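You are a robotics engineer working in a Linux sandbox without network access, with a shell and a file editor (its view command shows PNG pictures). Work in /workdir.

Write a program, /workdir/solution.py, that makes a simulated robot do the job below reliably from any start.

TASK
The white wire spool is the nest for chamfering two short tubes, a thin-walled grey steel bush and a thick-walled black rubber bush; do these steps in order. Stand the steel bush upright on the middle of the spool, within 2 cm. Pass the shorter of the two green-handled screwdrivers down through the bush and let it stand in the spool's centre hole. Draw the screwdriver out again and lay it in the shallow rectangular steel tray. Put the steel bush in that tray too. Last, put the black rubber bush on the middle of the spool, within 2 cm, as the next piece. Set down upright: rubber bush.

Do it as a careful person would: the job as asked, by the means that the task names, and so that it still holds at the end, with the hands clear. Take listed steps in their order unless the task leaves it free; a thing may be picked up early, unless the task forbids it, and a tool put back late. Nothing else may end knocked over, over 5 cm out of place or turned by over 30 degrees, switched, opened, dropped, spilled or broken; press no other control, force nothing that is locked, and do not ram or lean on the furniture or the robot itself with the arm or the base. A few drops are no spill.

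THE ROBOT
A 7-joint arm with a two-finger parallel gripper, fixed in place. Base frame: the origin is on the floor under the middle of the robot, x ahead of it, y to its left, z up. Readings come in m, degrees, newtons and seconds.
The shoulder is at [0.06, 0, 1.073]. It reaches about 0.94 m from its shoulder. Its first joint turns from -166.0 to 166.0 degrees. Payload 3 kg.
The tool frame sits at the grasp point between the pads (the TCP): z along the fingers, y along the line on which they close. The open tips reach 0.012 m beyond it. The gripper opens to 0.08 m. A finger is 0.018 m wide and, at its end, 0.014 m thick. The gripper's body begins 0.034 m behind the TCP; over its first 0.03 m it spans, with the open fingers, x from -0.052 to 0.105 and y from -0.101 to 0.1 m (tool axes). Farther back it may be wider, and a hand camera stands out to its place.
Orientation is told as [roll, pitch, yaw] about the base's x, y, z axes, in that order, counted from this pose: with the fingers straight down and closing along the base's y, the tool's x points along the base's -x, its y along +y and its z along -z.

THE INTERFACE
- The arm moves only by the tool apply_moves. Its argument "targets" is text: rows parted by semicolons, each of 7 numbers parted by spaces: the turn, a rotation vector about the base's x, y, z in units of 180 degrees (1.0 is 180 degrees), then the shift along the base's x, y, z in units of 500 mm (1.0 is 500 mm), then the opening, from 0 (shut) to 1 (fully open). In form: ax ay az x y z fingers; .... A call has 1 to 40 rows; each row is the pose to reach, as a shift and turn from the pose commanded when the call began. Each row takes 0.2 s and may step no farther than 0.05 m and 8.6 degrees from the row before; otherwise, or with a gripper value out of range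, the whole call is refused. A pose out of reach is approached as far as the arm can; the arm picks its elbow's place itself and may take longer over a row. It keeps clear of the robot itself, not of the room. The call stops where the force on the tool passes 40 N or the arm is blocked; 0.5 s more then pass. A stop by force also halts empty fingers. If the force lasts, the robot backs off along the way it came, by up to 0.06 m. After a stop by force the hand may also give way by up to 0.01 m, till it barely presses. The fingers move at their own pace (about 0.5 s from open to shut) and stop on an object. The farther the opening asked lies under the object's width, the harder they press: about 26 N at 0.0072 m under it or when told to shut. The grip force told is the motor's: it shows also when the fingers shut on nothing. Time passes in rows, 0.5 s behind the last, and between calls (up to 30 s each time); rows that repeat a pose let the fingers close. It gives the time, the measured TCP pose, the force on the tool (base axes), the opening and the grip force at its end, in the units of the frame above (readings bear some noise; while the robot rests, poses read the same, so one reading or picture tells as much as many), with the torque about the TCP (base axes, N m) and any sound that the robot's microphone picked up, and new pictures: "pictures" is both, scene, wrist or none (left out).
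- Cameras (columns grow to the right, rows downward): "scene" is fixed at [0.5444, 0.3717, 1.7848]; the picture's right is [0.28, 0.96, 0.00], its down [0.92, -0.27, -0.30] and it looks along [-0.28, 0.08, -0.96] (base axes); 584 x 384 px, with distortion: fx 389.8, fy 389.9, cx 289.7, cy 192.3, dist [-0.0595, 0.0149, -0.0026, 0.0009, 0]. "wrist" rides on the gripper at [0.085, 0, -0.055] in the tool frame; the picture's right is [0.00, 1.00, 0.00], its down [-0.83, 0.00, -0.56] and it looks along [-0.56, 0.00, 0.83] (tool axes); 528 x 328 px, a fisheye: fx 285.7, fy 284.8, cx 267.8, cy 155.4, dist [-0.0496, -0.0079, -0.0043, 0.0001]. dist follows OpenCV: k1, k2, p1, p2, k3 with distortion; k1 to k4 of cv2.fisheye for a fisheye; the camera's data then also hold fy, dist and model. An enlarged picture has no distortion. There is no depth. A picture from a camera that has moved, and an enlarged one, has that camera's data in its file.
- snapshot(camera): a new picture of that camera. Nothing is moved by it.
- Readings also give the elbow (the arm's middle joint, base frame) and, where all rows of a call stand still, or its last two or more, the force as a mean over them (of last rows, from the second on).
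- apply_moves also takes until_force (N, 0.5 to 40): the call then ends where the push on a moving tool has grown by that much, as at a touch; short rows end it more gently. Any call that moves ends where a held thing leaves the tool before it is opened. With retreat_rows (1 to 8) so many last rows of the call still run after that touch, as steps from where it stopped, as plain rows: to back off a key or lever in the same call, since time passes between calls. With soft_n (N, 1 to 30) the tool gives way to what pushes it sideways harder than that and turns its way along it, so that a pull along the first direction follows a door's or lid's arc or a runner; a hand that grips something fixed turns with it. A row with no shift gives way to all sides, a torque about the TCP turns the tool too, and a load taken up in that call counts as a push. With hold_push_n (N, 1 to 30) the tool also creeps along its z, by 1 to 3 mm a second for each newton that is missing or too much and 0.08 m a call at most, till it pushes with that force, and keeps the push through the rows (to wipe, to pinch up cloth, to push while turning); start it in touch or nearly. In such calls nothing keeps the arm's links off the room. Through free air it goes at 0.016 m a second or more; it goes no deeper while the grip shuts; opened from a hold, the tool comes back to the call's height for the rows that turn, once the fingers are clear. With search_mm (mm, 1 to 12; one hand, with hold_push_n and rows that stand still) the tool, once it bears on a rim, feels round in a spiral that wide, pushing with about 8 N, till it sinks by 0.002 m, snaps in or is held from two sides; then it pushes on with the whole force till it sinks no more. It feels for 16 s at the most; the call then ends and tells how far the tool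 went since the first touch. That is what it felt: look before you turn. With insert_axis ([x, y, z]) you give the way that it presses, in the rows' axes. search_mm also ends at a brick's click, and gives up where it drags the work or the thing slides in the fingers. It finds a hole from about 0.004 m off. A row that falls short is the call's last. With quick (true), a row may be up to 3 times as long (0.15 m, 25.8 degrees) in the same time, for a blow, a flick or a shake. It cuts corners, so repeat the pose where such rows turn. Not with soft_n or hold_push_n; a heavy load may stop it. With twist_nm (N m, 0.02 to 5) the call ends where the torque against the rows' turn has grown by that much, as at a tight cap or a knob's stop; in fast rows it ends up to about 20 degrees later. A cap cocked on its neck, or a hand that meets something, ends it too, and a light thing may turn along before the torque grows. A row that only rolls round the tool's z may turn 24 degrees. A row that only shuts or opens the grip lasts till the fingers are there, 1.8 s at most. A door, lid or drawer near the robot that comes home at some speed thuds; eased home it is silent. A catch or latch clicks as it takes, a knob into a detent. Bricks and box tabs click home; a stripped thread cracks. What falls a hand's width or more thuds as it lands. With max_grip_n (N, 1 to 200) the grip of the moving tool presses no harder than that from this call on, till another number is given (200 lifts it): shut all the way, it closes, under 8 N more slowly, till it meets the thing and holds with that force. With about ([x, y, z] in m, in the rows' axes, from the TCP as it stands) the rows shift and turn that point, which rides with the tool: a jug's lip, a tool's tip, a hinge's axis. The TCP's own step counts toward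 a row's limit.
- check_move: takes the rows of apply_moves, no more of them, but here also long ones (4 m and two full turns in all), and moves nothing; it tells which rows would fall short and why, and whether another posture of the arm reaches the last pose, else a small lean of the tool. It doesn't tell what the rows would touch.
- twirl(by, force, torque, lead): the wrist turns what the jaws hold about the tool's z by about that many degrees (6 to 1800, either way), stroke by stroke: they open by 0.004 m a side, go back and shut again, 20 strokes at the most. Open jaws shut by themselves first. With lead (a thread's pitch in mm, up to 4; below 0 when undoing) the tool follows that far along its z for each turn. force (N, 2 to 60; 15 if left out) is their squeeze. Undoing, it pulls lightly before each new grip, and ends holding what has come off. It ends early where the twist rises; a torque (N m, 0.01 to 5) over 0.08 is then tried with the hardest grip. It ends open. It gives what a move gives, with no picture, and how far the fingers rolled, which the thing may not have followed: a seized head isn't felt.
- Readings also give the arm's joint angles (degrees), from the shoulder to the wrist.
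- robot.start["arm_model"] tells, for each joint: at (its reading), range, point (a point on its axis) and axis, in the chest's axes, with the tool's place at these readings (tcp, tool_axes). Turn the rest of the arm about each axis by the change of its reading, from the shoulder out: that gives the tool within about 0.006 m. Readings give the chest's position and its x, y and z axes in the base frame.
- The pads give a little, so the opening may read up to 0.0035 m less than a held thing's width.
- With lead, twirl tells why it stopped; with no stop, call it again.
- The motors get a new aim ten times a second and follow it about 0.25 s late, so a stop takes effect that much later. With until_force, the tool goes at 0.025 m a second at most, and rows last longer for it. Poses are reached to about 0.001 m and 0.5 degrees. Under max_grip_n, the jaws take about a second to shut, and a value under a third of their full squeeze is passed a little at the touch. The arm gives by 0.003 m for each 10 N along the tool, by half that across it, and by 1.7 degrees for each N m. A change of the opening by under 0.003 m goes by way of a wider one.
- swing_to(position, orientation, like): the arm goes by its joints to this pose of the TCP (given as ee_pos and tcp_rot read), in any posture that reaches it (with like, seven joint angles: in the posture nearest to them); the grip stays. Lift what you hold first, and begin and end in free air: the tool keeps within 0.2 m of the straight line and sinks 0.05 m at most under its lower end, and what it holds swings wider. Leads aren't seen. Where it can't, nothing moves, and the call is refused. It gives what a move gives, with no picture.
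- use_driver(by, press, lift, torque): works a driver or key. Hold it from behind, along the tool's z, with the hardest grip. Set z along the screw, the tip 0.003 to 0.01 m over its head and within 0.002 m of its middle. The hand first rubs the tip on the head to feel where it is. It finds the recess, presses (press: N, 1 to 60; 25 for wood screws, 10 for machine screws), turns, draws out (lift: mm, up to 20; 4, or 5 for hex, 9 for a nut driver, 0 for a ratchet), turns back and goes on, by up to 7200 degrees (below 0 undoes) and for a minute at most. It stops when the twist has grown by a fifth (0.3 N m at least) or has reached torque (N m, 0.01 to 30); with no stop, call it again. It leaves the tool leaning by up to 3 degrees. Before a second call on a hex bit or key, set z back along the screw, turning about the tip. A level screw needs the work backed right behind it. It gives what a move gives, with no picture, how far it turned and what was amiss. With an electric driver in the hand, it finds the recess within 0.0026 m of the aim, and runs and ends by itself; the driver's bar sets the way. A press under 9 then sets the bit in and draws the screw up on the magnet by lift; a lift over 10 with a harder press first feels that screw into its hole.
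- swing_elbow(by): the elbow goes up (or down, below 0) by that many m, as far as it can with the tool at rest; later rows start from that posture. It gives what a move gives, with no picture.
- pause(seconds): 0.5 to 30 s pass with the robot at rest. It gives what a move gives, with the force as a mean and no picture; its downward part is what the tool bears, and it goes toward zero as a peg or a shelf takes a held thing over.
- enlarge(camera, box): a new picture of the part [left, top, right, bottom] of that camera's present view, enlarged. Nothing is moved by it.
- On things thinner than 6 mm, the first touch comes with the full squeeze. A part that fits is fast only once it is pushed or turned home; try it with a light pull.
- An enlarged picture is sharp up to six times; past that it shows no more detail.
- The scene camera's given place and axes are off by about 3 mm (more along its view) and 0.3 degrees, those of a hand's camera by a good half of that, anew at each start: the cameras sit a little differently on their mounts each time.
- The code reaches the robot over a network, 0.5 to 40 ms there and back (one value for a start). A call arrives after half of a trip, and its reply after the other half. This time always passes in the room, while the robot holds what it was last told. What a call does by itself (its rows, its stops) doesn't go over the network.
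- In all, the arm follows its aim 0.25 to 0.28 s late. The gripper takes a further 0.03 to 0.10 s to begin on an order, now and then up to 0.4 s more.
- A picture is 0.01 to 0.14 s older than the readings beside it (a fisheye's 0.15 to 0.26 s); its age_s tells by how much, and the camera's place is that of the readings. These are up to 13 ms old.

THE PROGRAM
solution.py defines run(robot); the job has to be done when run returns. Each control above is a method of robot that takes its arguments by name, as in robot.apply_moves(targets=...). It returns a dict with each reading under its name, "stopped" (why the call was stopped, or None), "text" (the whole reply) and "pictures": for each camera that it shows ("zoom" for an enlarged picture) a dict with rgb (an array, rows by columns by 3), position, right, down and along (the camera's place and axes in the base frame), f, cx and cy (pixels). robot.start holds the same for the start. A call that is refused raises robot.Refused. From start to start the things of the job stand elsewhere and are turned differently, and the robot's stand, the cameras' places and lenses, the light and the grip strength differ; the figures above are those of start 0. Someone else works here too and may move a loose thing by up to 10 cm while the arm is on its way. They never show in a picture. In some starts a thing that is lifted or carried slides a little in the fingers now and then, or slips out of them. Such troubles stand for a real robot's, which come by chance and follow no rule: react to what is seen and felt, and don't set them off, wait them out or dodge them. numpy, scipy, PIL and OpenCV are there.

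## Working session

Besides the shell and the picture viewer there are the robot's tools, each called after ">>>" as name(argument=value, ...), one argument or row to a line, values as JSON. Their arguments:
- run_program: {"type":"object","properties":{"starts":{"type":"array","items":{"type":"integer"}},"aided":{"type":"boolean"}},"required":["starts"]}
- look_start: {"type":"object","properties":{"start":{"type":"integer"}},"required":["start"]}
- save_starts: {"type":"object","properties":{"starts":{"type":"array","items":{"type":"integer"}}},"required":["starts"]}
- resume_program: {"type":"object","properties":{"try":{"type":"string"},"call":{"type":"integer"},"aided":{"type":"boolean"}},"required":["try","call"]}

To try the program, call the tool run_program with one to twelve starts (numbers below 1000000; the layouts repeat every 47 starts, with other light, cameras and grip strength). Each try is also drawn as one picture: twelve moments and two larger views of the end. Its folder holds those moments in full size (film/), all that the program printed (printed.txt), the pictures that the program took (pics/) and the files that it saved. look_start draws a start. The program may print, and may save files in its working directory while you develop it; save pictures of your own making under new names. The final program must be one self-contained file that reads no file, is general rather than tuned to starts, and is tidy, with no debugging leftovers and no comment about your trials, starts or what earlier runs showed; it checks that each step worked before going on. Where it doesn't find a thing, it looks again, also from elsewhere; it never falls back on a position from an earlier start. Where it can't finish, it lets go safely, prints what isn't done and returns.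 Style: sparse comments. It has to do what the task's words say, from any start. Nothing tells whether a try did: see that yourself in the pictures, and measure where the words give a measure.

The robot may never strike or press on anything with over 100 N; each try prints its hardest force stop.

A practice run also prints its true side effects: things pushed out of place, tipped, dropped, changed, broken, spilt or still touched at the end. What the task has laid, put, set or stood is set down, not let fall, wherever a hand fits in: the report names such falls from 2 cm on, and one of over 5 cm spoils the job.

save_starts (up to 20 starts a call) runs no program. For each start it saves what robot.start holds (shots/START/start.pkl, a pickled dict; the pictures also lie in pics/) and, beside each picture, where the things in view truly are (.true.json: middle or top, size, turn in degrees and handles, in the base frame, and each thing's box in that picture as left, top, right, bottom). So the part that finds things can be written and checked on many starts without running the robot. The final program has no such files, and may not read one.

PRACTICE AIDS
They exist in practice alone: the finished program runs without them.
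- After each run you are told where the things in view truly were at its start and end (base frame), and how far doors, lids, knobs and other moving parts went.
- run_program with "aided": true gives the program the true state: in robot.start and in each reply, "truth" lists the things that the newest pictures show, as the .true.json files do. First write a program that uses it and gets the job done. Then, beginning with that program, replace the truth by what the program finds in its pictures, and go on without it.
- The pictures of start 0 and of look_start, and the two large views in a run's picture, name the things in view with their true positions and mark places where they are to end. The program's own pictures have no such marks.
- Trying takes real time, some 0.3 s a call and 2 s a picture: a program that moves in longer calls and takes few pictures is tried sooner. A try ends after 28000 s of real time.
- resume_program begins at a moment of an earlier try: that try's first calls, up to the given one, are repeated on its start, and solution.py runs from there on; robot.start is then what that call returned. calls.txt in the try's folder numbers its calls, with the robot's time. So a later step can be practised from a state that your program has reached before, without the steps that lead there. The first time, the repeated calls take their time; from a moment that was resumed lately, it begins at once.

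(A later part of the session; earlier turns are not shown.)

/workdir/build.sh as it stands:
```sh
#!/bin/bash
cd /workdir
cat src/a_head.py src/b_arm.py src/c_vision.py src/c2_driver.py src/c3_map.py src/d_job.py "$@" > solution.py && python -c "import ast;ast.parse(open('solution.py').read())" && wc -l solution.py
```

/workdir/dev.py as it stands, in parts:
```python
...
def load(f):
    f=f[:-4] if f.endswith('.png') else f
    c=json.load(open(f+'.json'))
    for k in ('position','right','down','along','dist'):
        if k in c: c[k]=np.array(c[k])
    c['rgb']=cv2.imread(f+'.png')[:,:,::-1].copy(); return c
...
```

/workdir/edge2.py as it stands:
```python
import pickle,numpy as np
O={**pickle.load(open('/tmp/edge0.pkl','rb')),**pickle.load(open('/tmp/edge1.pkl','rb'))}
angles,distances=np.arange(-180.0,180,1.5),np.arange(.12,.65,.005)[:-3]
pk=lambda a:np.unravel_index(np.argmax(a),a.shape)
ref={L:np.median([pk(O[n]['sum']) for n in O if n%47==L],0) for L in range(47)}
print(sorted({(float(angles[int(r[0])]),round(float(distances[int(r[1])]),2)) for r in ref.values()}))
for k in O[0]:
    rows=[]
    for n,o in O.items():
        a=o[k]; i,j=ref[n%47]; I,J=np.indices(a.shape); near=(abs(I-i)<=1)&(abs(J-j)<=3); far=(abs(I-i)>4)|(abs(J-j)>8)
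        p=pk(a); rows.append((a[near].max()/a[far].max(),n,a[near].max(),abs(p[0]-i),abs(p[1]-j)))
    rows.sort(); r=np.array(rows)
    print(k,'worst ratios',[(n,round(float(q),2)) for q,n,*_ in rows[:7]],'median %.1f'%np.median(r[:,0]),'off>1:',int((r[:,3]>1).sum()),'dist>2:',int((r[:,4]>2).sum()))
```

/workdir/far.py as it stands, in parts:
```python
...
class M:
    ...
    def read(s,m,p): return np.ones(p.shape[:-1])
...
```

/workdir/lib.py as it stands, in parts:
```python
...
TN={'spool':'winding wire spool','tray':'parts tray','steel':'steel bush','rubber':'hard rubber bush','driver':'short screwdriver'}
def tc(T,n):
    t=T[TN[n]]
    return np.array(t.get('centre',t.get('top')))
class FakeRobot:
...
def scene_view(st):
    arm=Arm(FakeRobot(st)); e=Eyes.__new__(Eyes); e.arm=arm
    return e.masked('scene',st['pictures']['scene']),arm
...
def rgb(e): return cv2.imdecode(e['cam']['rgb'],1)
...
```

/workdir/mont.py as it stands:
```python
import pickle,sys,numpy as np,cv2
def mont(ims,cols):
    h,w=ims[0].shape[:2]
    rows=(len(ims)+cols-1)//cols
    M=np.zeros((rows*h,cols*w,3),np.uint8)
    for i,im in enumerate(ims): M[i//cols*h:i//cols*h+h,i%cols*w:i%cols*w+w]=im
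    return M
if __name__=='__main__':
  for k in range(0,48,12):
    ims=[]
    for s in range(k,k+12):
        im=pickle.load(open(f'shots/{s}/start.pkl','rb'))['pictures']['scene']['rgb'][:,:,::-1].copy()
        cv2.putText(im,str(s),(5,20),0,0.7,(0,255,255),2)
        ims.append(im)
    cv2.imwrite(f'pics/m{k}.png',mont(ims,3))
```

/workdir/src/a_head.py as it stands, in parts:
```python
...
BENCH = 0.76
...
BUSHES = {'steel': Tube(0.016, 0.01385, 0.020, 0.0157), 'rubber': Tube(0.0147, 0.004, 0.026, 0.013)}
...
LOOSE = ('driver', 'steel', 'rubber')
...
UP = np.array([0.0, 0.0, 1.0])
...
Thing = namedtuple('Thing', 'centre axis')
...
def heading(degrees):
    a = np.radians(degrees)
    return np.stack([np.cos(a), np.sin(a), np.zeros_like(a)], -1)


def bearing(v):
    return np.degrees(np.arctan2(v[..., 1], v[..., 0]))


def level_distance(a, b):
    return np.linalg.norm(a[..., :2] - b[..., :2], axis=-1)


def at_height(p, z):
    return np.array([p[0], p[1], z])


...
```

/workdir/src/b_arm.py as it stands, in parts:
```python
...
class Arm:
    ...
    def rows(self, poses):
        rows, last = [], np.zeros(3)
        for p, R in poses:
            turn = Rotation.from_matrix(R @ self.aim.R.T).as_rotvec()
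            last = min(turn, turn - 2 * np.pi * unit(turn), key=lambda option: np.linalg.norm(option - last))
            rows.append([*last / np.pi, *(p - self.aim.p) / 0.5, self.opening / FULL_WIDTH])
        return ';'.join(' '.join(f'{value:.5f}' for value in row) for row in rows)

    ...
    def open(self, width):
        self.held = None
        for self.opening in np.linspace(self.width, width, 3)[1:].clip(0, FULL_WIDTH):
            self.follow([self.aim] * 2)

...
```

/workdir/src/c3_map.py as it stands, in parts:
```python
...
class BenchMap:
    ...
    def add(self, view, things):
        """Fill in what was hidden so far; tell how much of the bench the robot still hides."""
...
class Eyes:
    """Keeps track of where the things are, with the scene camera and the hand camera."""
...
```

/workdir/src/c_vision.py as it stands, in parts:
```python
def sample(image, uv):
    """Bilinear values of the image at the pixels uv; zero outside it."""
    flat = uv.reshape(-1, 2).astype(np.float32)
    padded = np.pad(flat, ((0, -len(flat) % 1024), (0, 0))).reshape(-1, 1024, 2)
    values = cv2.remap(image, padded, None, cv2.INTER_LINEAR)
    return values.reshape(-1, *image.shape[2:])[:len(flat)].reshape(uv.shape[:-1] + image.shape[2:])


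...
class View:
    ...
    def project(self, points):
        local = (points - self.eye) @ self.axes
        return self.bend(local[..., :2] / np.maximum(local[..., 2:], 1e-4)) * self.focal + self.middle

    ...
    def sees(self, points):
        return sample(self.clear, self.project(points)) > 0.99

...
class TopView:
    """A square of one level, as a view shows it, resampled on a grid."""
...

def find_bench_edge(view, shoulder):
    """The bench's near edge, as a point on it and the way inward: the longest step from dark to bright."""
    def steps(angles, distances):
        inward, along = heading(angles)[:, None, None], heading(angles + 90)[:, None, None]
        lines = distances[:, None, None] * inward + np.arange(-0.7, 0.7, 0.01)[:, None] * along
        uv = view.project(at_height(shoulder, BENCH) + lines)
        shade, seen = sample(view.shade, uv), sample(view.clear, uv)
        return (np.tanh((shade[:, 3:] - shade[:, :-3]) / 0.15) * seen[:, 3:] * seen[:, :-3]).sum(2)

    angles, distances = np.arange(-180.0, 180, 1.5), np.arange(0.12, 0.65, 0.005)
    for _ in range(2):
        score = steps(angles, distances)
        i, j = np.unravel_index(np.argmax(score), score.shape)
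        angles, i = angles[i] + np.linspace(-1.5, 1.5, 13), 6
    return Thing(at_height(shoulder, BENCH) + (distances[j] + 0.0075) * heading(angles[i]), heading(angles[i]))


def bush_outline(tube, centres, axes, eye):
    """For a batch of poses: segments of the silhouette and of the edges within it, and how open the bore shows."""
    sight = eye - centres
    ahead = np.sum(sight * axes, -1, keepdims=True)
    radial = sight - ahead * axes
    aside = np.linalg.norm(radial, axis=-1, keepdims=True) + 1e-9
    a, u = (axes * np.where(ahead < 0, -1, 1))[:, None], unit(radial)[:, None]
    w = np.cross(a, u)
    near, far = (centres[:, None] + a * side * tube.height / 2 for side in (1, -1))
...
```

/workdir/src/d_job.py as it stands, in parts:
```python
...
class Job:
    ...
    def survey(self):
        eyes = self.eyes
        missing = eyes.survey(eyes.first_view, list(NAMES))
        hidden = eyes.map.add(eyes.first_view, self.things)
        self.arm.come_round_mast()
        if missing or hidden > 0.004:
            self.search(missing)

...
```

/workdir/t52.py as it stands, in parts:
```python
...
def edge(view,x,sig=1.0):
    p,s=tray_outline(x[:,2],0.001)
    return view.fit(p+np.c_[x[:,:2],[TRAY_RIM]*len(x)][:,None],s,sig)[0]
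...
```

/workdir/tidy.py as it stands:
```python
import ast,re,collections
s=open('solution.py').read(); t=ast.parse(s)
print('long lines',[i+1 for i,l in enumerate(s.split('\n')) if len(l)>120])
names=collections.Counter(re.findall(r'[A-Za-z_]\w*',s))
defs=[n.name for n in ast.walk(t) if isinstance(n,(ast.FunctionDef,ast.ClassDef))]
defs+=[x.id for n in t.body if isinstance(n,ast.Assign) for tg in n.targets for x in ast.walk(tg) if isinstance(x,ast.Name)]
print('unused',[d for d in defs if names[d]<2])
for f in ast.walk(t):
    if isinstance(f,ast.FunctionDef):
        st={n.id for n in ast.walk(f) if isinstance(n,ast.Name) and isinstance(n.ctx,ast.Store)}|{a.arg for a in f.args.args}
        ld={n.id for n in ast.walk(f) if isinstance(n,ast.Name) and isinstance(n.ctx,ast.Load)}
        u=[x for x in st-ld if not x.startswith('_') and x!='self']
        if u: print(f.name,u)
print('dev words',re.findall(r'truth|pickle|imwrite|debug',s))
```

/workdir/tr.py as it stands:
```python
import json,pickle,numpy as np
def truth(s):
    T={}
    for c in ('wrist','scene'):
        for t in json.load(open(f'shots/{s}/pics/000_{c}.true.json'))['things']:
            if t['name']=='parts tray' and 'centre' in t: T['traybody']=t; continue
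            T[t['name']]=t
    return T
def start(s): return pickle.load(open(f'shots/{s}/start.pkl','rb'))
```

View /workdir/pics/a.png

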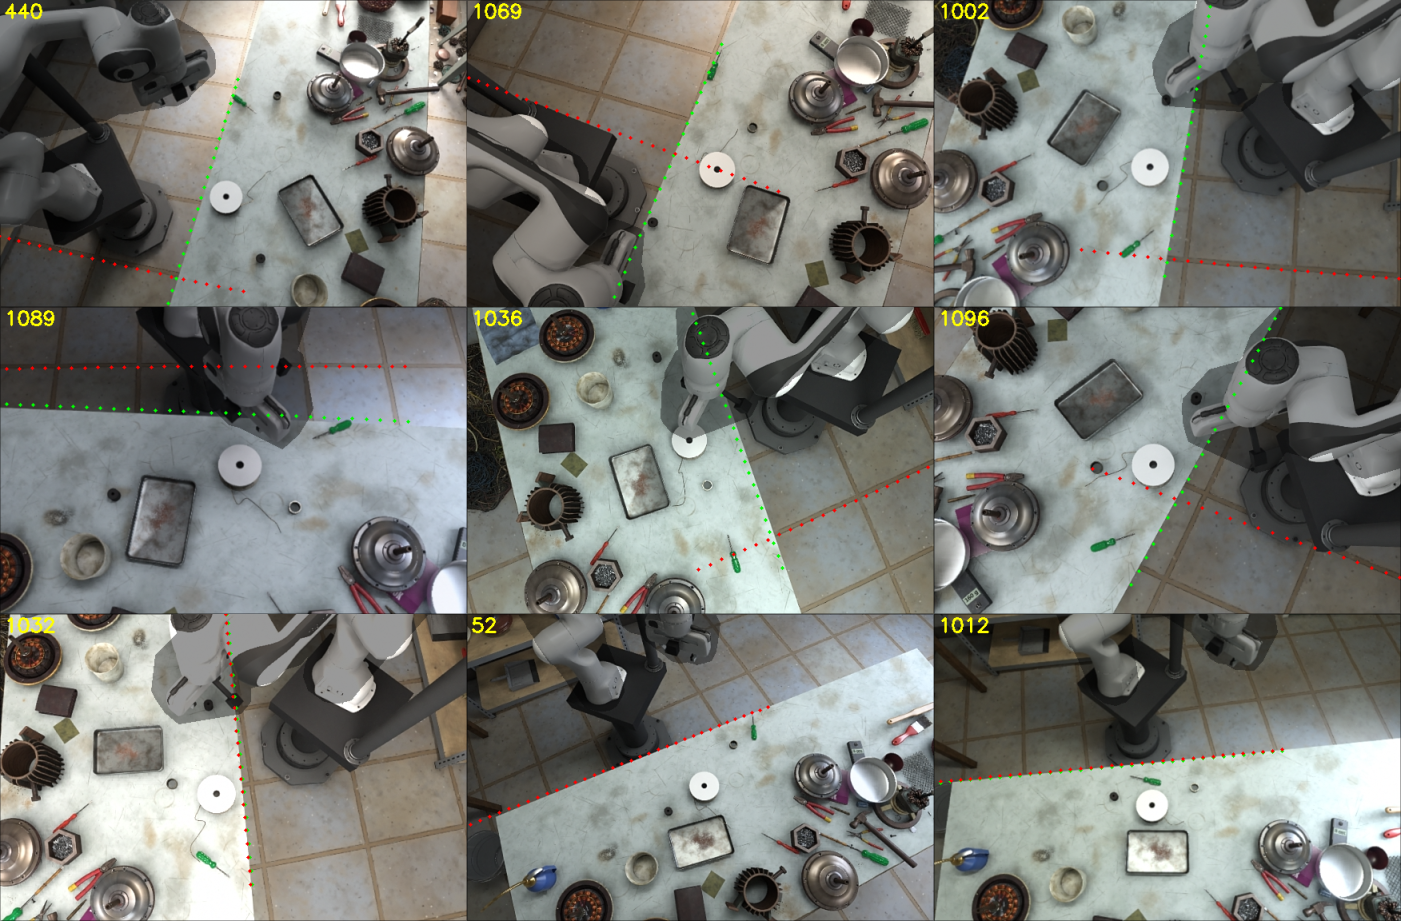

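```bash
cd /workdir && cat > edge1.py <<'E'
from lib import *
import os
S=np.array([.06,0,1.073]); ids=sorted(int(d) for d in os.listdir('shots'))
angles,distances=np.arange(-180.0,180,1.5),np.arange(.12,.65,.005)
inward,along=heading(angles)[:,None,None],heading(angles+90)[:,None,None]
P=at_height(S,BENCH)+distances[:,None,None]*inward+np.arange(-.7,.7,.01)[:,None]*along
old={**pickle.load(open('/tmp/edge0.pkl','rb')),**pickle.load(open('/tmp/edge1.pkl','rb'))}
out={}
for n in ids[int(sys.argv[1])::2]:
    v,arm=scene_view(start(n)); uv=v.project(P); seen=sample(v.clear,uv); w=seen[:,3:]*seen[:,:-3]; o=out[n]={'sum':old[n]['sum'],'old':old[n]['old']}
    for k in (11,19):
        log=np.log(cv2.medianBlur(v.rgb.astype(np.uint8),k).astype(np.float32)+12)
        c=sample(log,uv); d=c[:,3:]-c[:,:-3]; s,c=d.mean(-1),d[...,1:].mean(-1)-d[...,0]
        for name,val in (('s',np.tanh(s/.15)),('joint',np.tanh(s/.3+c/.06)),('mix',.5*np.tanh(s/.15)+.5*np.tanh(c/.06)),('g',np.tanh((d[...,1]-.5*d[...,0]-.5*d[...,2])/.04))):
            o[f'{name}{k}']=(val*w).sum(2).astype(np.float32)
        o[f'tri{k}']=o[f'mix{k}']*2/3+o[f'g{k}']/3
pickle.dump(out,open(f'/tmp/edgeb{sys.argv[1]}.pkl','wb'))
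E
sed -i 's#/tmp/edge0#/tmp/edgeb0#; s#/tmp/edge1#/tmp/edgeb1#' edge2.py
time (OMP_NUM_THREADS=1 python edge1.py 0 & OMP_NUM_THREADS=1 python edge1.py 1; wait); python edge2.py
```

```text
[(0.0, 0.32), (0.0, 0.33), (0.0, 0.37), (0.0, 0.38), (0.0, 0.42), (45.0, 0.34), (45.0, 0.35), (45.0, 0.39), (45.0, 0.4), (45.0, 0.43), (45.0, 0.44), (45.0, 0.45)]
sum worst ratios [(1089, 0.79), (1002, 0.86), (1032, 0.89), (1036, 0.9), (1069, 0.95), (1060, 0.98), (52, 0.99)] median 1.6 off>1: 7 dist>2: 9
old worst ratios [(440, 0.85), (1069, 0.88), (1002, 0.93), (1089, 0.97), (1036, 0.98), (1096, 0.98), (1032, 1.01)] median 1.8 off>1: 7 dist>2: 8
s11 worst ratios [(440, 0.75), (1069, 0.88), (1032, 0.99), (1096, 1.03), (1002, 1.05), (70, 1.07), (1036, 1.07)] median 2.1 off>1: 3 dist>2: 5
joint11 worst ratios [(1002, 0.85), (1036, 0.87), (1032, 0.87), (1089, 0.94), (1003, 0.95), (1060, 0.96), (26, 0.98)] median 1.8 off>1: 9 dist>2: 12
mix11 worst ratios [(1002, 0.9), (1036, 0.93), (1032, 0.95), (1060, 1.02), (1089, 1.02), (1069, 1.03), (70, 1.06)] median 2.0 off>1: 3 dist>2: 5
g11 worst ratios [(1032, 0.31), (11, 0.34), (18, 0.46), (121, 0.49), (45, 0.53), (29, 0.53), (38, 0.59)] median 1.8 off>1: 25 dist>2: 26
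tri11 worst ratios [(121, 1.21), (1002, 1.21), (1032, 1.22), (1036, 1.27), (18, 1.32), (1089, 1.33), (26, 1.41)] median 2.5 off>1: 0 dist>2: 4
s19 worst ratios [(440, 0.68), (1069, 0.79), (1032, 0.97), (1003, 1.02), (1006, 1.03), (1036, 1.06), (1001, 1.07)] median 2.3 off>1: 3 dist>2: 6
joint19 worst ratios [(1006, 1.23), (1001, 1.25), (1003, 1.41), (1002, 1.49), (70, 1.5), (1089, 1.53), (1032, 1.57)] median 2.6 off>1: 0 dist>2: 3
mix19 worst ratios [(1006, 1.27), (1001, 1.72), (1003, 1.74), (1089, 1.75), (1036, 1.83), (1080, 1.84), (1069, 1.93)] median 3.1 off>1: 0 dist>2: 2
g19 worst ratios [(121, 0.44), (1032, 0.48), (38, 0.52), (11, 0.62), (18, 0.75), (51, 0.8), (29, 0.86)] median 2.1 off>1: 15 dist>2: 17
tri19 worst ratios [(1006, 1.95), (1003, 2.0), (1001, 2.09), (1096, 2.1), (1036, 2.1), (70, 2.1), (1080, 2.14)] median 3.5 off>1: 0 dist>2: 2
real	1m41.548s
user	2m54.396s
sys	0m22.288s
```

```bash
cd /workdir && python - <<'E'
p='src/c_vision.py'; s=open(p).read()
old=s[s.index("def find_bench_edge"):s.index("def bush_outline")]
new='''def find_bench_edge(view, shoulder):
    """The bench's near edge, as a point on it and the way inward: the longest step to brighter, bluer and greener."""
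    cues = np.array([[1, 1, 1], [-2, 1, 1], [-1, 2, -1]], np.float32).T / np.float32([0.45, 0.12, 0.08])
    angles, distances = np.arange(-180.0, 180, 1.5), np.arange(0.12, 0.65, 0.005)
    # The wide median wipes out the joints of the floor's tiles; the narrow one then pins the line down.
    for size in (21, 5):
        image = np.log(cv2.medianBlur(view.rgb.astype(np.uint8), size) + np.float32(12)) @ cues
        inward, along = heading(angles)[:, None, None], heading(angles + 90)[:, None, None]
        lines = distances[:, None, None] * inward + np.arange(-0.7, 0.7, 0.01)[:, None] * along
        uv = view.project(at_height(shoulder, BENCH) + lines)
        values, seen = sample(image, uv), sample(view.clear, uv)
        score = (np.tanh(values[:, 3:] - values[:, :-3]).sum(3) * seen[:, 3:] * seen[:, :-3]).sum(2)
        i, j = np.unravel_index(np.argmax(score), score.shape)
        angle, distance = angles[i], distances[j] + 0.0075
        angles, distances = angle + np.linspace(-2, 2, 17), distance + np.arange(-0.0275, 0.03, 0.005)
    return Thing(at_height(shoulder, BENCH) + distance * heading(angle), heading(angle))


'''
open(p,'w').write(s.replace(old,new))
E
cat > surv.py <<'E'
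from lib import *
import os
ids=sorted(int(d) for d in os.listdir('shots')); out={}
for n in ids[int(sys.argv[1])::2]:
    st=start(n); arm=Arm(FakeRobot(st)); e=Eyes(FakeRobot(st),arm); T=truth(n); v=e.first_view; r=out[n]={}
    r['edge']=(float(bearing(e.map.edge.axis)),float((e.map.edge.centre-arm.kinematics.shoulder)@e.map.edge.axis))
    if n<1000 and n!=440: continue
    miss=e.survey(v,['spool','tray','driver'])
    for k in ('spool','tray','driver'):
        if TN[k] not in T: r[k]='hidden' if k in miss else 'found-unlisted'; continue
        c=tc(T,k)
        if k in miss: r[k]='miss' if v.sees(c[None])[0] else 'hidden'
        else:
            th=e.things[k]; r[k]=float(level_distance(th.centre+(.0385*th.axis if k=='driver' else 0),c))
    for k in BUSHES:
        if TN[k] in T: e.things[k]=Thing(tc(T,k),UP)
    r['hidden']=e.map.add(v,e.things)
    r['inward']={k:float(e.map.inward(tc(T,k))) for k in TN if TN[k] in T}
    r['tall']={k:float(e.map.read(e.map.to_tall,tc(T,k))) for k in TN if TN[k] in T}
    top=TopView(v,e.map.middle,e.map.half,e.map.cell); zone=(e.map.inward(top.points)>.03)&(level_distance(top.points,arm.kinematics.shoulder)<.75)&e.map.known
    r['free']=float((zone&(e.map.to_used>.03)).sum()/max(1,zone.sum())); r['tallshare']=float((zone&(e.map.to_tall<0)).sum()/max(1,zone.sum()))
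pickle.dump(out,open(f'/tmp/surv{sys.argv[1]}.pkl','wb'))
E
cat > surv2.py <<'E'
import pickle,numpy as np
O={**pickle.load(open('/tmp/surv0.pkl','rb')),**pickle.load(open('/tmp/surv1.pkl','rb'))}
ref={L:np.median([O[n]['edge'] for n in O if n%47==L],0) for L in range(47)}
d=sorted([(round(abs(o['edge'][0]-ref[n%47][0]),2),n) for n,o in O.items()])[-5:]; print(len(O),'angle',d)
print('dist mm',sorted([(round(abs(o['edge'][1]-ref[n%47][1])*1e3),n) for n,o in O.items()])[-6:])
N={n:o for n,o in O.items() if 'free' in o}
for k in ('spool','tray','driver'):
    print(k,'odd',[(n,o[k]) for n,o in N.items() if isinstance(o[k],str) and o[k]!='hidden'],'hidden',sum(o[k]=='hidden' for o in N.values()),'worst',sorted([(round(o[k],3),n) for n,o in N.items() if not isinstance(o[k],str)])[-4:])
for f in ('inward','tall'): print(f,sorted([(round(x,3),n,k) for n,o in N.items() for k,x in o[f].items()])[:7])
print('free',sorted([(round(o['free'],2),n) for n,o in N.items()])[:6]); print('tallshare',sorted([(round(o['tallshare'],2),n) for n,o in N.items()])[-6:])
E
time (OMP_NUM_THREADS=1 python surv.py 0 & OMP_NUM_THREADS=1 python surv.py 1; wait); python surv2.py
```

```text
178 angle [(np.float64(1.0), 1080), (np.float64(1.12), 211), (np.float64(1.12), 1096), (np.float64(1.38), 18), (np.float64(1.5), 1056)]
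dist mm [(10, 1037), (10, 1055), (10, 1096), (13, 1050), (15, 28), (15, 44)]
spool odd [] hidden 2 worst [(0.011, 1031), (0.011, 1084), (0.011, 1098), (0.012, 1050)]
tray odd [] hidden 0 worst [(0.012, 1094), (0.012, 1098), (0.013, 1050), (0.018, 1028)]
driver odd [] hidden 0 worst [(0.012, 1022), (0.012, 1094), (0.013, 1089), (0.015, 1098)]
inward [(0.004, 1022, 'driver'), (0.007, 1069, 'driver'), (0.014, 1035, 'rubber'), (0.018, 1023, 'steel'), (0.019, 1026, 'steel'), (0.019, 1050, 'steel'), (0.019, 1082, 'rubber')]
tall [(0.083, 1001, 'steel'), (0.088, 1048, 'steel'), (0.089, 1011, 'steel'), (0.091, 1058, 'steel'), (0.091, 1095, 'steel'), (0.093, 1027, 'steel'), (0.099, 1051, 'steel')]
free [(0.78, 1036), (0.81, 1003), (0.82, 1025), (0.82, 1056), (0.82, 1065), (0.82, 1096)]
tallshare [(0.02, 1096), (0.02, 1097), (0.03, 1009), (0.03, 1010), (0.03, 1050), (0.03, 1057)]
real	3m10.240s
user	5m23.043s
sys	0m38.858s
```

```bash
cd /workdir && cat > edge4.py <<'E'
from lib import *
O={**pickle.load(open('/tmp/surv0.pkl','rb')),**pickle.load(open('/tmp/surv1.pkl','rb'))}
old={**pickle.load(open('/tmp/edge0.pkl','rb')),**pickle.load(open('/tmp/edge1.pkl','rb'))}
S=np.array([.06,0,1.073]); rows=[]; off=[]; dold=[]
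for n,o in O.items():
    a,d=o['edge']; T=truth(n); ax=heading(a); true_ax=heading(45.*round(a/45))
    j=np.unravel_index(np.argmax(old[n]['old']),old[n]['old'].shape)[1]; dold.append(d-(.1275+.005*j))
    if 'plastic tub' in T: off.append(((np.array(T['plastic tub']['centre'])-S)@true_ax-d))
    for k in LOOSE:
        if TN[k] in T:
            c=tc(T,k)-(.0385*heading(T[TN[k]]['yaw']) if k=='driver' else 0); rows.append((round(float((c-S)@ax-d),3),n,n%47,k))
print(sorted(rows)[:14]); print('tub - edge',np.percentile(off,[0,5,50,95,100]),'new-old',np.percentile(dold,[5,25,50,75,95]))
E
python edge4.py; grep -n "in_range\|inward(" src/c*.py src/d_job.py | cut -c1-175
```

```text
[(0.004, 1022, 35, 'driver'), (0.006, 56, 9, 'driver'), (0.008, 1069, 35, 'driver'), (0.01, 7, 7, 'driver'), (0.01, 35, 35, 'driver'), (0.01, 55, 8, 'driver'), (0.01, 1089, 8, 'driver'), (0.011, 440, 17, 'driver'), (0.011, 1037, 3, 'driver'), (0.012, 9, 9, 'driver'), (0.013, 64, 17, 'driver'), (0.013, 1042, 8, 'driver'), (0.013, 1051, 17, 'driver'), (0.014, 1035, 1, 'rubber')]
tub - edge [0.405 0.405 0.41  0.417 0.417] new-old [-0.005  0.     0.     0.     0.005]
src/c3_map.py:40:        on_bench = self.inward(top.points) > 0.02
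src/c3_map.py:70:    def inward(self, points):
src/c3_map.py:121:    def in_range(self, points):
src/c3_map.py:122:        return (self.map.inward(points) > -0.008) & (level_distance(points, self.arm.kinematics.shoulder) < REACH)
src/c3_map.py:129:            allowed = self.in_range(points)
src/c3_map.py:182:                if score > 0.15 and self.in_range(thing.centre) and level_distance(thing.centre, centre) < half]
src/c3_map.py:232:            thing = next((fit for score, fit in fits if score > least and self.map.inward(fit.centre) > 0
src/d_job.py:94:        for distance in [self.map.inward(ways) - 0.03] + [distance for _, distance, _ in self.solids(ways, name)]:
src/d_job.py:132:            inward = np.clip(0.09 - self.map.inward(p), 0, 0.02 * np.minimum(steps, steps[::-1]))
src/d_job.py:180:            cost += 40 * np.maximum(0, 0.06 - self.map.inward(stacked(poses)[0]))
src/d_job.py:433:        room = np.minimum(bench.inward(body) - 0.02, bench.read(bench.to_used, body) + 0.015)
```

```bash
cd /workdir && ./build.sh && python tidy.py && cp solution.py old/final_052.py && rm -rf old/src_052 && cp -r src old/src_052 && python -c "
import random; random.seed(20); x=random.sample(range(2000,1000000),30); print(x,[v%47 for v in x])"
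```

```text
1966 solution.py
long lines []
unused []
dev words []
[951632, 759910, 721589, 826892, 805743, 924708, 950558, 160550, 274448, 708750, 668606, 892597, 950904, 108447, 916494, 345331, 602771, 951412, 179605, 30290, 433513, 428498, 80651, 110263, 133152, 336641, 499450, 998188, 610871, 473230] [23, 14, 45, 21, 22, 30, 30, 45, 15, 37, 31, 20, 0, 18, 41, 22, 43, 38, 18, 22, 32, 46, 46, 1, 1, 27, 28, 2, 12, 34]
```

>>> run_program(
  starts=[440,1002,1036,1069,1089,1096,951632,759910,721589,826892,805743,924708],
)

```text
start 440: the program ran to its end; ended at 241 s after 174 calls; force stops 0; side effects: none; picture: runs/058_start440/film.png
truly, at the start (base frame, m): steel bush middle [0.057, 0.875, 0.77], turned 179.0 degrees; winding wire spool middle [0.326, 0.486, 0.787], turned -137.0 degrees; short screwdriver middle [0.026, 0.738, 0.77], turned 19.0 degrees; parts tray top [0.505, 0.723, 0.764], turned -3.0 degrees; hard rubber bush middle [0.559, 0.486, 0.773], turned 5.0 degrees; winding wire middle [0.344, 0.594, 0.776]
truly, at the end (base frame, m): steel bush middle [0.538, 0.686, 0.774], turned -78.0 degrees; winding wire spool middle [0.326, 0.486, 0.787], turned -137.0 degrees; short screwdriver middle [0.507, 0.722, 0.774], turned 22.0 degrees; parts tray top [0.505, 0.723, 0.764], turned -3.0 degrees; hard rubber bush middle [0.327, 0.487, 0.828], turned 20.0 degrees; parts tray middle [0.505, 0.723, 0.772], turned -3.0 degrees; winding wire middle [0.344, 0.594, 0.776]; plastic tub middle [0.714, 0.559, 0.803], turned 135.0 degrees; slot insulating paper middle [0.68, 0.805, 0.76], its own corners [[0.723, 0.826, 0.76], [0.65, 0.842, 0.76], [0.637, 0.783, 0.76], [0.711, 0.768, 0.76]], 100% lying open; leather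 wallet middle [0.771, 0.753, 0.774], turned 121.0 degrees; finned motor housing middle [0.655, 0.959, 0.827], turned 135.0 degrees; thin screwdriver middle [0.456, 0.988, 0.766], turned -98.0 degrees; hexagonal pot middle [0.409, 1.066, 0.78], turned 141.0 degrees
truly, parts that move: combination pliers handle turns from 0 (shut) to 32 (open) degrees: 0 at the start, 0 to 0 on the way, 0 at the end; tare key slides from 0 (shut) to 2 (open) mm: -0 at the start, -0 to -0 on the way, -0 at the end

start 1002: the program ran to its end; ended at 298 s after 222 calls; force stops 0; side effects: none; picture: runs/058_start1002/film.png
truly, at the start (base frame, m): steel bush middle [0.198, 0.754, 0.77], turned -63.0 degrees; winding wire spool middle [0.154, 0.602, 0.787], turned -143.0 degrees; short screwdriver middle [-0.008, 0.761, 0.77], turned -86.0 degrees; parts tray top [0.387, 0.699, 0.764], turned 113.0 degrees; hard rubber bush middle [0.313, 0.433, 0.773], turned -106.0 degrees
truly, at the end (base frame, m): steel bush middle [0.434, 0.68, 0.774], turned -129.0 degrees; winding wire spool middle [0.154, 0.602, 0.787], turned -143.0 degrees; short screwdriver middle [0.398, 0.664, 0.774], turned 89.0 degrees; parts tray top [0.387, 0.699, 0.764], turned 113.0 degrees; hard rubber bush middle [0.153, 0.603, 0.828], turned -90.0 degrees; parts tray middle [0.387, 0.699, 0.772], turned 113.0 degrees; winding wire middle [0.182, 0.707, 0.776]; slot insulating paper middle [0.645, 0.769, 0.76], its own corners [[0.688, 0.791, 0.76], [0.614, 0.806, 0.76], [0.602, 0.748, 0.76], [0.675, 0.732, 0.76]], 100% lying open; finned motor housing middle [0.62, 0.924, 0.827], turned 135.0 degrees; plastic tub middle [0.679, 0.523, 0.803], turned 135.0 degrees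; thin screwdriver middle [0.421, 0.952, 0.766], turned -98.0 degrees; leather wallet middle [0.736, 0.718, 0.774], turned 121.0 degrees; hexagonal pot middle [0.373, 1.031, 0.78], turned 141.0 degrees
truly, parts that move: combination pliers handle turns from 0 (shut) to 32 (open) degrees: 0 at the start, 0 to 0 on the way, 0 at the end

start 1036: the program ran to its end; ended at 320 s after 236 calls; force stops 0; side effects: none; picture: runs/058_start1036/film.png
truly, at the start (base frame, m): steel bush middle [0.214, 0.63, 0.77], turned 165.0 degrees; winding wire spool middle [0.33, 0.53, 0.787], turned -78.0 degrees; short screwdriver middle [0.043, 0.788, 0.77], turned -48.0 degrees; parts tray top [0.417, 0.72, 0.764], turned -44.0 degrees; hard rubber bush middle [0.569, 0.313, 0.773], turned -126.0 degrees; winding wire middle [0.292, 0.661, 0.775]; parts tray middle [0.417, 0.72, 0.772], turned -44.0 degrees
truly, at the end (base frame, m): steel bush middle [0.419, 0.774, 0.774], turned -92.0 degrees; winding wire spool middle [0.33, 0.53, 0.787], turned -78.0 degrees; short screwdriver middle [0.436, 0.705, 0.774], turned -18.0 degrees; parts tray top [0.417, 0.72, 0.764], turned -44.0 degrees; parts tray middle [0.417, 0.72, 0.772], turned -44.0 degrees; winding wire middle [0.292, 0.661, 0.775]; finned motor housing middle [0.62, 0.924, 0.827], turned 135.0 degrees; thin screwdriver middle [0.421, 0.952, 0.766], turned -98.0 degrees; slot insulating paper middle [0.645, 0.769, 0.76], its own corners [[0.688, 0.791, 0.76], [0.614, 0.806, 0.76], [0.602, 0.748, 0.76], [0.675, 0.732, 0.76]], 100% lying open; hexagonal pot middle [0.373, 1.031, 0.78], turned 141.0 degrees; plastic tub middle [0.679, 0.523, 0.803], turned 135.0 degrees;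 leather wallet middle [0.736, 0.718, 0.774], turned 121.0 degrees; combination pliers handle middle [0.256, 1.044, 0.767], turned to 0.0 degrees (shut 0.0, open 32.0); combination pliers middle [0.238, 1.036, 0.767], turned -99.0 degrees; grey fan top cover middle [0.132, 1.011, 0.833], turned 175.0 degrees; grey fan stator middle [0.132, 1.011, 0.853], turned 175.0 degrees
truly, parts that move: combination pliers handle turns from 0 (shut) to 32 (open) degrees: 0 at the start, 0 to 0 on the way, 0 at the end; tare key slides from 0 (shut) to 2 (open) mm: -0 at the start, -0 to -0 on the way, -0 at the end
the short screwdriver slipped out of the fingers; trying again

start 1069: the program ran to its end; ended at 345 s after 255 calls; force stops 0; side effects: none; picture: runs/058_start1069/film.png
truly, at the start (base frame, m): steel bush middle [0.599, 0.406, 0.77], turned 69.0 degrees; winding wire spool middle [0.541, 0.222, 0.787], turned -1.0 degrees; short screwdriver middle [0.4, 0.576, 0.77], turned 90.0 degrees; parts tray top [0.725, 0.116, 0.764], turned 94.0 degrees; hard rubber bush middle [0.414, -0.004, 0.773], turned -118.0 degrees
truly, at the end (base frame, m): steel bush middle [0.765, 0.084, 0.774], turned -62.0 degrees; winding wire spool middle [0.541, 0.222, 0.787], turned -1.0 degrees; short screwdriver middle [0.721, 0.118, 0.774], turned -86.0 degrees; parts tray top [0.725, 0.116, 0.764], turned 94.0 degrees; hard rubber bush middle [0.541, 0.222, 0.828], turned -90.0 degrees; parts tray middle [0.725, 0.116, 0.772], turned 94.0 degrees; slot insulating paper middle [0.95, 0.038, 0.76], its own corners [[0.996, 0.023, 0.76], [0.955, 0.086, 0.76], [0.904, 0.053, 0.76], [0.945, -0.01, 0.76]], 100% lying open; finned motor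 housing middle [1.042, 0.165, 0.827], turned 90.0 degrees; plastic tub middle [0.8, -0.16, 0.803], turned 90.0 degrees; leather wallet middle [0.978, -0.062, 0.774], turned 76.0 degrees; thin screwdriver middle [0.921, 0.326, 0.766], turned -143.0 degrees; winding wire middle [0.52, 0.295, 0.772]; hexagonal pot middle [0.943, 0.415, 0.78], turned 96.0 degrees
truly, parts that move: combination pliers handle turns from 0 (shut) to 32 (open) degrees: 0 at the start, 0 to 0 on the way, 0 at the end; tare key slides from 0 (shut) to 2 (open) mm: -0 at the start, -0 to -0 on the way, -0 at the end
the arm was stopped on its way; trying again
the screwdriver did not go through the bush into the hole; trying again
the screwdriver did not go through the bush into the hole; trying again

start 1089: the program ran to its end; ended at 246 s after 191 calls; force stops 0; side effects: none; picture: runs/058_start1089/film.png
truly, at the start (base frame, m): steel bush middle [0.246, 0.666, 0.77], turned -42.0 degrees; winding wire spool middle [0.282, 0.493, 0.787], turned -150.0 degrees; short screwdriver middle [0.012, 0.583, 0.77], turned -18.0 degrees; parts tray top [0.522, 0.457, 0.764], turned 40.0 degrees; hard rubber bush middle [0.575, 0.322, 0.773], turned -51.0 degrees; winding wire middle [0.325, 0.595, 0.776]; parts tray middle [0.522, 0.457, 0.772], turned 40.0 degrees
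truly, at the end (base frame, m): steel bush middle [0.471, 0.462, 0.774], turned -155.0 degrees; winding wire spool middle [0.282, 0.493, 0.787], turned -150.0 degrees; short screwdriver middle [0.523, 0.456, 0.774], turned 40.0 degrees; parts tray top [0.522, 0.457, 0.764], turned 40.0 degrees; hard rubber bush middle [0.285, 0.492, 0.828], turned -21.0 degrees; parts tray middle [0.522, 0.457, 0.772], turned 40.0 degrees; winding wire middle [0.325, 0.595, 0.776]; plastic tub middle [0.714, 0.417, 0.803], turned 135.0 degrees; slot insulating paper middle [0.68, 0.663, 0.76], its own corners [[0.723, 0.685, 0.76], [0.65, 0.7, 0.76], [0.637, 0.642, 0.76], [0.711, 0.626, 0.76]], 100% lying open; leather wallet middle [0.771, 0.612, 0.774], turned 121.0 degrees; finned motor housing middle [0.655, 0.818, 0.827], turned 135.0 degrees
truly, parts that move: combination pliers handle turns from 0 (shut) to 32 (open) degrees: 0 at the start, 0 to 0 on the way, 0 at the end

start 1096: the program ran to its end; ended at 313 s after 231 calls; force stops 0; side effects: none; picture: runs/058_start1096/film.png
truly, at the start (base frame, m): steel bush middle [0.198, 0.754, 0.77], turned -63.0 degrees; winding wire spool middle [0.154, 0.602, 0.787], turned -143.0 degrees; short screwdriver middle [-0.008, 0.761, 0.77], turned -86.0 degrees; parts tray top [0.387, 0.699, 0.764], turned 113.0 degrees; hard rubber bush middle [0.313, 0.433, 0.773], turned -106.0 degrees; winding wire middle [0.182, 0.707, 0.776]
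truly, at the end (base frame, m): steel bush middle [0.365, 0.653, 0.774], turned -12.0 degrees; winding wire spool middle [0.154, 0.602, 0.787], turned -143.0 degrees; short screwdriver middle [0.386, 0.701, 0.774], turned 114.0 degrees; parts tray top [0.387, 0.699, 0.764], turned 113.0 degrees; hard rubber bush middle [0.155, 0.602, 0.828], turned -93.0 degrees; parts tray middle [0.387, 0.699, 0.772], turned 113.0 degrees; winding wire middle [0.182, 0.707, 0.776]; slot insulating paper middle [0.645, 0.769, 0.76], its own corners [[0.688, 0.791, 0.76], [0.614, 0.806, 0.76], [0.602, 0.748, 0.76], [0.675, 0.732, 0.76]], 100% lying open; finned motor housing middle [0.62, 0.924, 0.827], turned 135.0 degrees; thin screwdriver middle [0.421, 0.952, 0.766], turned -98.0 degrees; leather wallet middle [0.736, 0.718, 0.774], turned 121.0 degrees; hexagonal pot middle [0.373, 1.031, 0.78], turned 141.0 degrees
truly, parts that move: combination pliers handle turns from 0 (shut) to 32 (open) degrees: 0 at the start, 0 to 0 on the way, 0 at the end; tare key slides from 0 (shut) to 2 (open) mm: -0 at the start, -0 to -0 on the way, -0 at the end

start 951632: the program ran to its end; ended at 318 s after 229 calls; force stops 0; side effects: none; picture: runs/058_start951632/film.png
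truly, at the start (base frame, m): steel bush middle [0.247, 0.513, 0.77], turned -57.0 degrees; winding wire spool middle [0.079, 0.629, 0.787], turned -171.0 degrees; short screwdriver middle [-0.003, 0.747, 0.77], turned -160.0 degrees; parts tray top [0.429, 0.661, 0.764], turned 173.0 degrees; hard rubber bush middle [0.332, 0.395, 0.773], turned -105.0 degrees
truly, at the end (base frame, m): steel bush middle [0.39, 0.63, 0.774], turned -131.0 degrees; winding wire spool middle [0.079, 0.629, 0.787], turned -171.0 degrees; short screwdriver middle [0.431, 0.663, 0.774], turned -5.0 degrees; parts tray top [0.429, 0.661, 0.764], turned 173.0 degrees; hard rubber bush middle [0.081, 0.629, 0.828], turned -79.0 degrees; parts tray middle [0.429, 0.661, 0.772], turned 173.0 degrees; winding wire middle [0.162, 0.71, 0.776]; slot insulating paper middle [0.609, 0.734, 0.76], its own corners [[0.652, 0.756, 0.76], [0.579, 0.771, 0.76], [0.567, 0.712, 0.76], [0.64, 0.697, 0.76]], 100% lying open; plastic tub middle [0.643, 0.488, 0.803], turned 135.0 degrees; finned motor housing middle [0.585, 0.888, 0.827], turned 135.0 degrees; leather wallet middle [0.7, 0.683, 0.774], turned 121.0 degrees; thin screwdriver middle [0.385, 0.917, 0.766], turned -98.0 degrees; hexagonal pot middle [0.338, 0.996, 0.78], turned 141.0 degrees
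truly, parts that move: combination pliers handle turns from 0 (shut) to 32 (open) degrees: 0 at the start, 0 to 0 on the way, 0 at the end; tare key slides from 0 (shut) to 2 (open) mm: -0 at the start, -0 to -0 on the way, -0 at the end
the short screwdriver slipped out of the fingers; trying again

start 759910: the program ran to its end; ended at 290 s after 204 calls; force stops 0; side effects: none; picture: runs/058_start759910/film.png
truly, at the start (base frame, m): steel bush middle [0.583, 0.46, 0.77], turned 169.0 degrees; winding wire spool middle [0.589, 0.23, 0.788], turned 116.0 degrees; short screwdriver middle [0.46, 0.459, 0.77], turned -54.0 degrees; parts tray top [0.771, 0.046, 0.764], turned 89.0 degrees; hard rubber bush middle [0.582, 0.069, 0.773], turned -132.0 degrees
truly, at the end (base frame, m): steel bush middle [0.731, 0.01, 0.774], turned 48.0 degrees; winding wire spool middle [0.589, 0.231, 0.788], turned 117.0 degrees; short screwdriver middle [0.781, 0.002, 0.774], turned -90.0 degrees; parts tray top [0.771, 0.046, 0.764], turned 89.0 degrees; hard rubber bush middle [0.588, 0.234, 0.829], turned -102.0 degrees; parts tray middle [0.771, 0.046, 0.772], turned 89.0 degrees; winding wire middle [0.649, 0.249, 0.766]; slot insulating paper middle [0.95, -0.012, 0.76], its own corners [[0.996, -0.027, 0.76], [0.955, 0.036, 0.76], [0.904, 0.003, 0.76], [0.945, -0.06, 0.76]], 100% lying open; plastic tub middle [0.8, -0.21, 0.803], turned 90.0 degrees; finned motor housing middle [1.042, 0.115, 0.827], turned 90.0 degrees; thin screwdriver middle [0.921, 0.276, 0.766], turned -143.0 degrees; leather wallet middle [0.978, -0.112, 0.774], turned 76.0 degrees; hexagonal pot middle [0.943, 0.365, 0.78], turned 96.0 degrees
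truly, parts that move: combination pliers handle turns from 0 (shut) to 32 (open) degrees: 0 at the start, 0 to 0 on the way, 0 at the end; tare key slides from 0 (shut) to 2 (open) mm: -0 at the start, -0 to -0 on the way, -0 at the end

start 721589: the program ran to its end; ended at 262 s after 181 calls; force stops 0; side effects: none; picture: runs/058_start721589/film.png
truly, at the start (base frame, m): steel bush middle [0.219, 0.639, 0.77], turned -55.0 degrees; winding wire spool middle [0.088, 0.576, 0.787], turned -99.0 degrees; short screwdriver middle [-0.039, 0.741, 0.77], turned -176.0 degrees; parts tray top [0.397, 0.65, 0.764], turned -136.0 degrees; hard rubber bush middle [0.303, 0.371, 0.773], turned 28.0 degrees; winding wire middle [0.061, 0.698, 0.776]
truly, at the end (base frame, m): steel bush middle [0.399, 0.594, 0.774], turned -117.0 degrees; winding wire spool middle [0.088, 0.576, 0.787], turned -99.0 degrees; short screwdriver middle [0.399, 0.647, 0.774], turned 44.0 degrees; parts tray top [0.397, 0.65, 0.764], turned -136.0 degrees; hard rubber bush middle [0.088, 0.575, 0.828], turned 56.0 degrees; parts tray middle [0.397, 0.65, 0.772], turned -136.0 degrees; plastic tub middle [0.643, 0.488, 0.803], turned 135.0 degrees; slot insulating paper middle [0.609, 0.734, 0.76], its own corners [[0.652, 0.756, 0.76], [0.579, 0.771, 0.76], [0.567, 0.712, 0.76], [0.64, 0.697, 0.76]], 100% lying open; finned motor housing middle [0.585, 0.888, 0.827], turned 135.0 degrees; leather wallet middle [0.7, 0.683, 0.774], turned 121.0 degrees; winding wire middle [0.061, 0.698, 0.776]; thin screwdriver middle [0.385, 0.917, 0.766], turned -98.0 degrees
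truly, parts that move: combination pliers handle turns from 0 (shut) to 32 (open) degrees: 0 at the start, 0 to 0 on the way, 0 at the end; tare key slides from 0 (shut) to 2 (open) mm: -0 at the start, -0 to -0 on the way, -0 at the end

start 826892: the program ran to its end; ended at 242 s after 180 calls; force stops 0; side effects: none; picture: runs/058_start826892/film.png
truly, at the start (base frame, m): steel bush middle [0.263, 0.519, 0.77], turned 145.0 degrees; winding wire spool middle [0.382, 0.538, 0.789], turned 131.0 degrees; short screwdriver middle [0.144, 0.723, 0.77], turned 7.0 degrees; parts tray top [0.53, 0.672, 0.764], turned 135.0 degrees; hard rubber bush middle [0.276, 0.457, 0.773], turned -94.0 degrees; winding wire middle [0.39, 0.565, 0.768]
truly, at the end (base frame, m): steel bush middle [0.505, 0.693, 0.774], turned 55.0 degrees; winding wire spool middle [0.382, 0.538, 0.789], turned 131.0 degrees; short screwdriver middle [0.549, 0.656, 0.774], turned 5.0 degrees; parts tray top [0.53, 0.672, 0.764], turned 135.0 degrees; hard rubber bush middle [0.381, 0.54, 0.829], turned -109.0 degrees; parts tray middle [0.53, 0.672, 0.772], turned 135.0 degrees; winding wire middle [0.391, 0.565, 0.768]; slot insulating paper middle [0.68, 0.805, 0.76], its own corners [[0.723, 0.826, 0.76], [0.65, 0.842, 0.76], [0.637, 0.783, 0.76], [0.711, 0.768, 0.76]], 100% lying open; plastic tub middle [0.714, 0.559, 0.803], turned 135.0 degrees; finned motor housing middle [0.655, 0.959, 0.827], turned 135.0 degrees; leather wallet middle [0.771, 0.753, 0.774], turned 121.0 degrees; thin screwdriver middle [0.456, 0.988, 0.766], turned -98.0 degrees; hexagonal pot middle [0.409, 1.066, 0.78], turned 141.0 degrees
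truly, parts that move: combination pliers handle turns from 0 (shut) to 32 (open) degrees: 0 at the start, 0 to 0 on the way, 0 at the end

start 805743: the program ran to its end; ended at 238 s after 172 calls; force stops 0; side effects: none; picture: runs/058_start805743/film.png
truly, at the start (base frame, m): steel bush middle [0.137, 0.573, 0.77], turned 95.0 degrees; winding wire spool middle [0.312, 0.509, 0.788], turned 66.0 degrees; short screwdriver middle [0.076, 0.542, 0.77], turned -37.0 degrees; parts tray top [0.499, 0.62, 0.764], turned -48.0 degrees; hard rubber bush middle [0.363, 0.328, 0.773], turned 4.0 degrees; winding wire middle [0.35, 0.498, 0.765]; plastic tub middle [0.643, 0.488, 0.803], turned 135.0 degrees; parts tray middle [0.499, 0.62, 0.772], turned -48.0 degrees
truly, at the end (base frame, m): steel bush middle [0.497, 0.569, 0.774], turned -30.0 degrees; winding wire spool middle [0.312, 0.509, 0.788], turned 66.0 degrees; short screwdriver middle [0.505, 0.624, 0.774], turned -23.0 degrees; parts tray top [0.499, 0.62, 0.764], turned -48.0 degrees; hard rubber bush middle [0.312, 0.509, 0.829], turned 19.0 degrees; parts tray middle [0.499, 0.62, 0.772], turned -48.0 degrees; plastic tub middle [0.643, 0.488, 0.803], turned 135.0 degrees; winding wire middle [0.35, 0.498, 0.765]; slot insulating paper middle [0.609, 0.734, 0.76], its own corners [[0.652, 0.756, 0.76], [0.579, 0.771, 0.76], [0.567, 0.712, 0.76], [0.64, 0.697, 0.76]], 100% lying open; leather wallet middle [0.7, 0.683, 0.774], turned 121.0 degrees; finned motor housing middle [0.585, 0.888, 0.827], turned 135.0 degrees; burnt fan stator middle [0.87, 0.629, 0.837], turned 155.0 degrees; burnt fan bottom cover middle [0.87, 0.629, 0.778], turned 155.0 degrees
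truly, parts that move: combination pliers handle turns from 0 (shut) to 32 (open) degrees: 0 at the start, 0 to 0 on the way, 0 at the end

start 924708: the program ran to its end; ended at 425 s after 310 calls; force stops 0; side effects: none; picture: runs/058_start924708/film.png
truly, at the start (base frame, m): steel bush middle [0.127, 0.54, 0.77], turned 161.0 degrees; winding wire spool middle [0.256, 0.475, 0.787], turned -90.0 degrees; short screwdriver middle [0.239, 0.679, 0.77], turned -135.0 degrees; parts tray top [0.547, 0.619, 0.764], turned -67.0 degrees; hard rubber bush middle [0.506, 0.253, 0.773], turned -114.0 degrees
truly, at the end (base frame, m): steel bush middle [0.526, 0.575, 0.774], turned 137.0 degrees; winding wire spool middle [0.256, 0.475, 0.787], turned -90.0 degrees; short screwdriver middle [0.546, 0.621, 0.774], turned 114.0 degrees; parts tray top [0.547, 0.619, 0.764], turned -67.0 degrees; hard rubber bush middle [0.257, 0.481, 0.828], turned 48.0 degrees; parts tray middle [0.547, 0.619, 0.772], turned -67.0 degrees; plastic tub middle [0.75, 0.453, 0.803], turned 135.0 degrees; slot insulating paper middle [0.716, 0.699, 0.76], its own corners [[0.758, 0.72, 0.76], [0.685, 0.736, 0.76], [0.673, 0.677, 0.76], [0.746, 0.662, 0.76]], 100% lying open; winding wire middle [0.27, 0.616, 0.773]; finned motor housing middle [0.691, 0.853, 0.827], turned 135.0 degrees; leather wallet middle [0.806, 0.647, 0.774], turned 121.0 degrees; thin screwdriver middle [0.491, 0.882, 0.766], turned -98.0 degrees; hexagonal pot middle [0.444, 0.96, 0.78], turned 141.0 degrees
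truly, parts that move: combination pliers handle turns from 0 (shut) to 32 (open) degrees: 0 at the start, 0 to 0 on the way, 0 at the end
the rubber bush slipped out of the fingers; trying again
the rubber bush slipped out of the fingers; trying again
```

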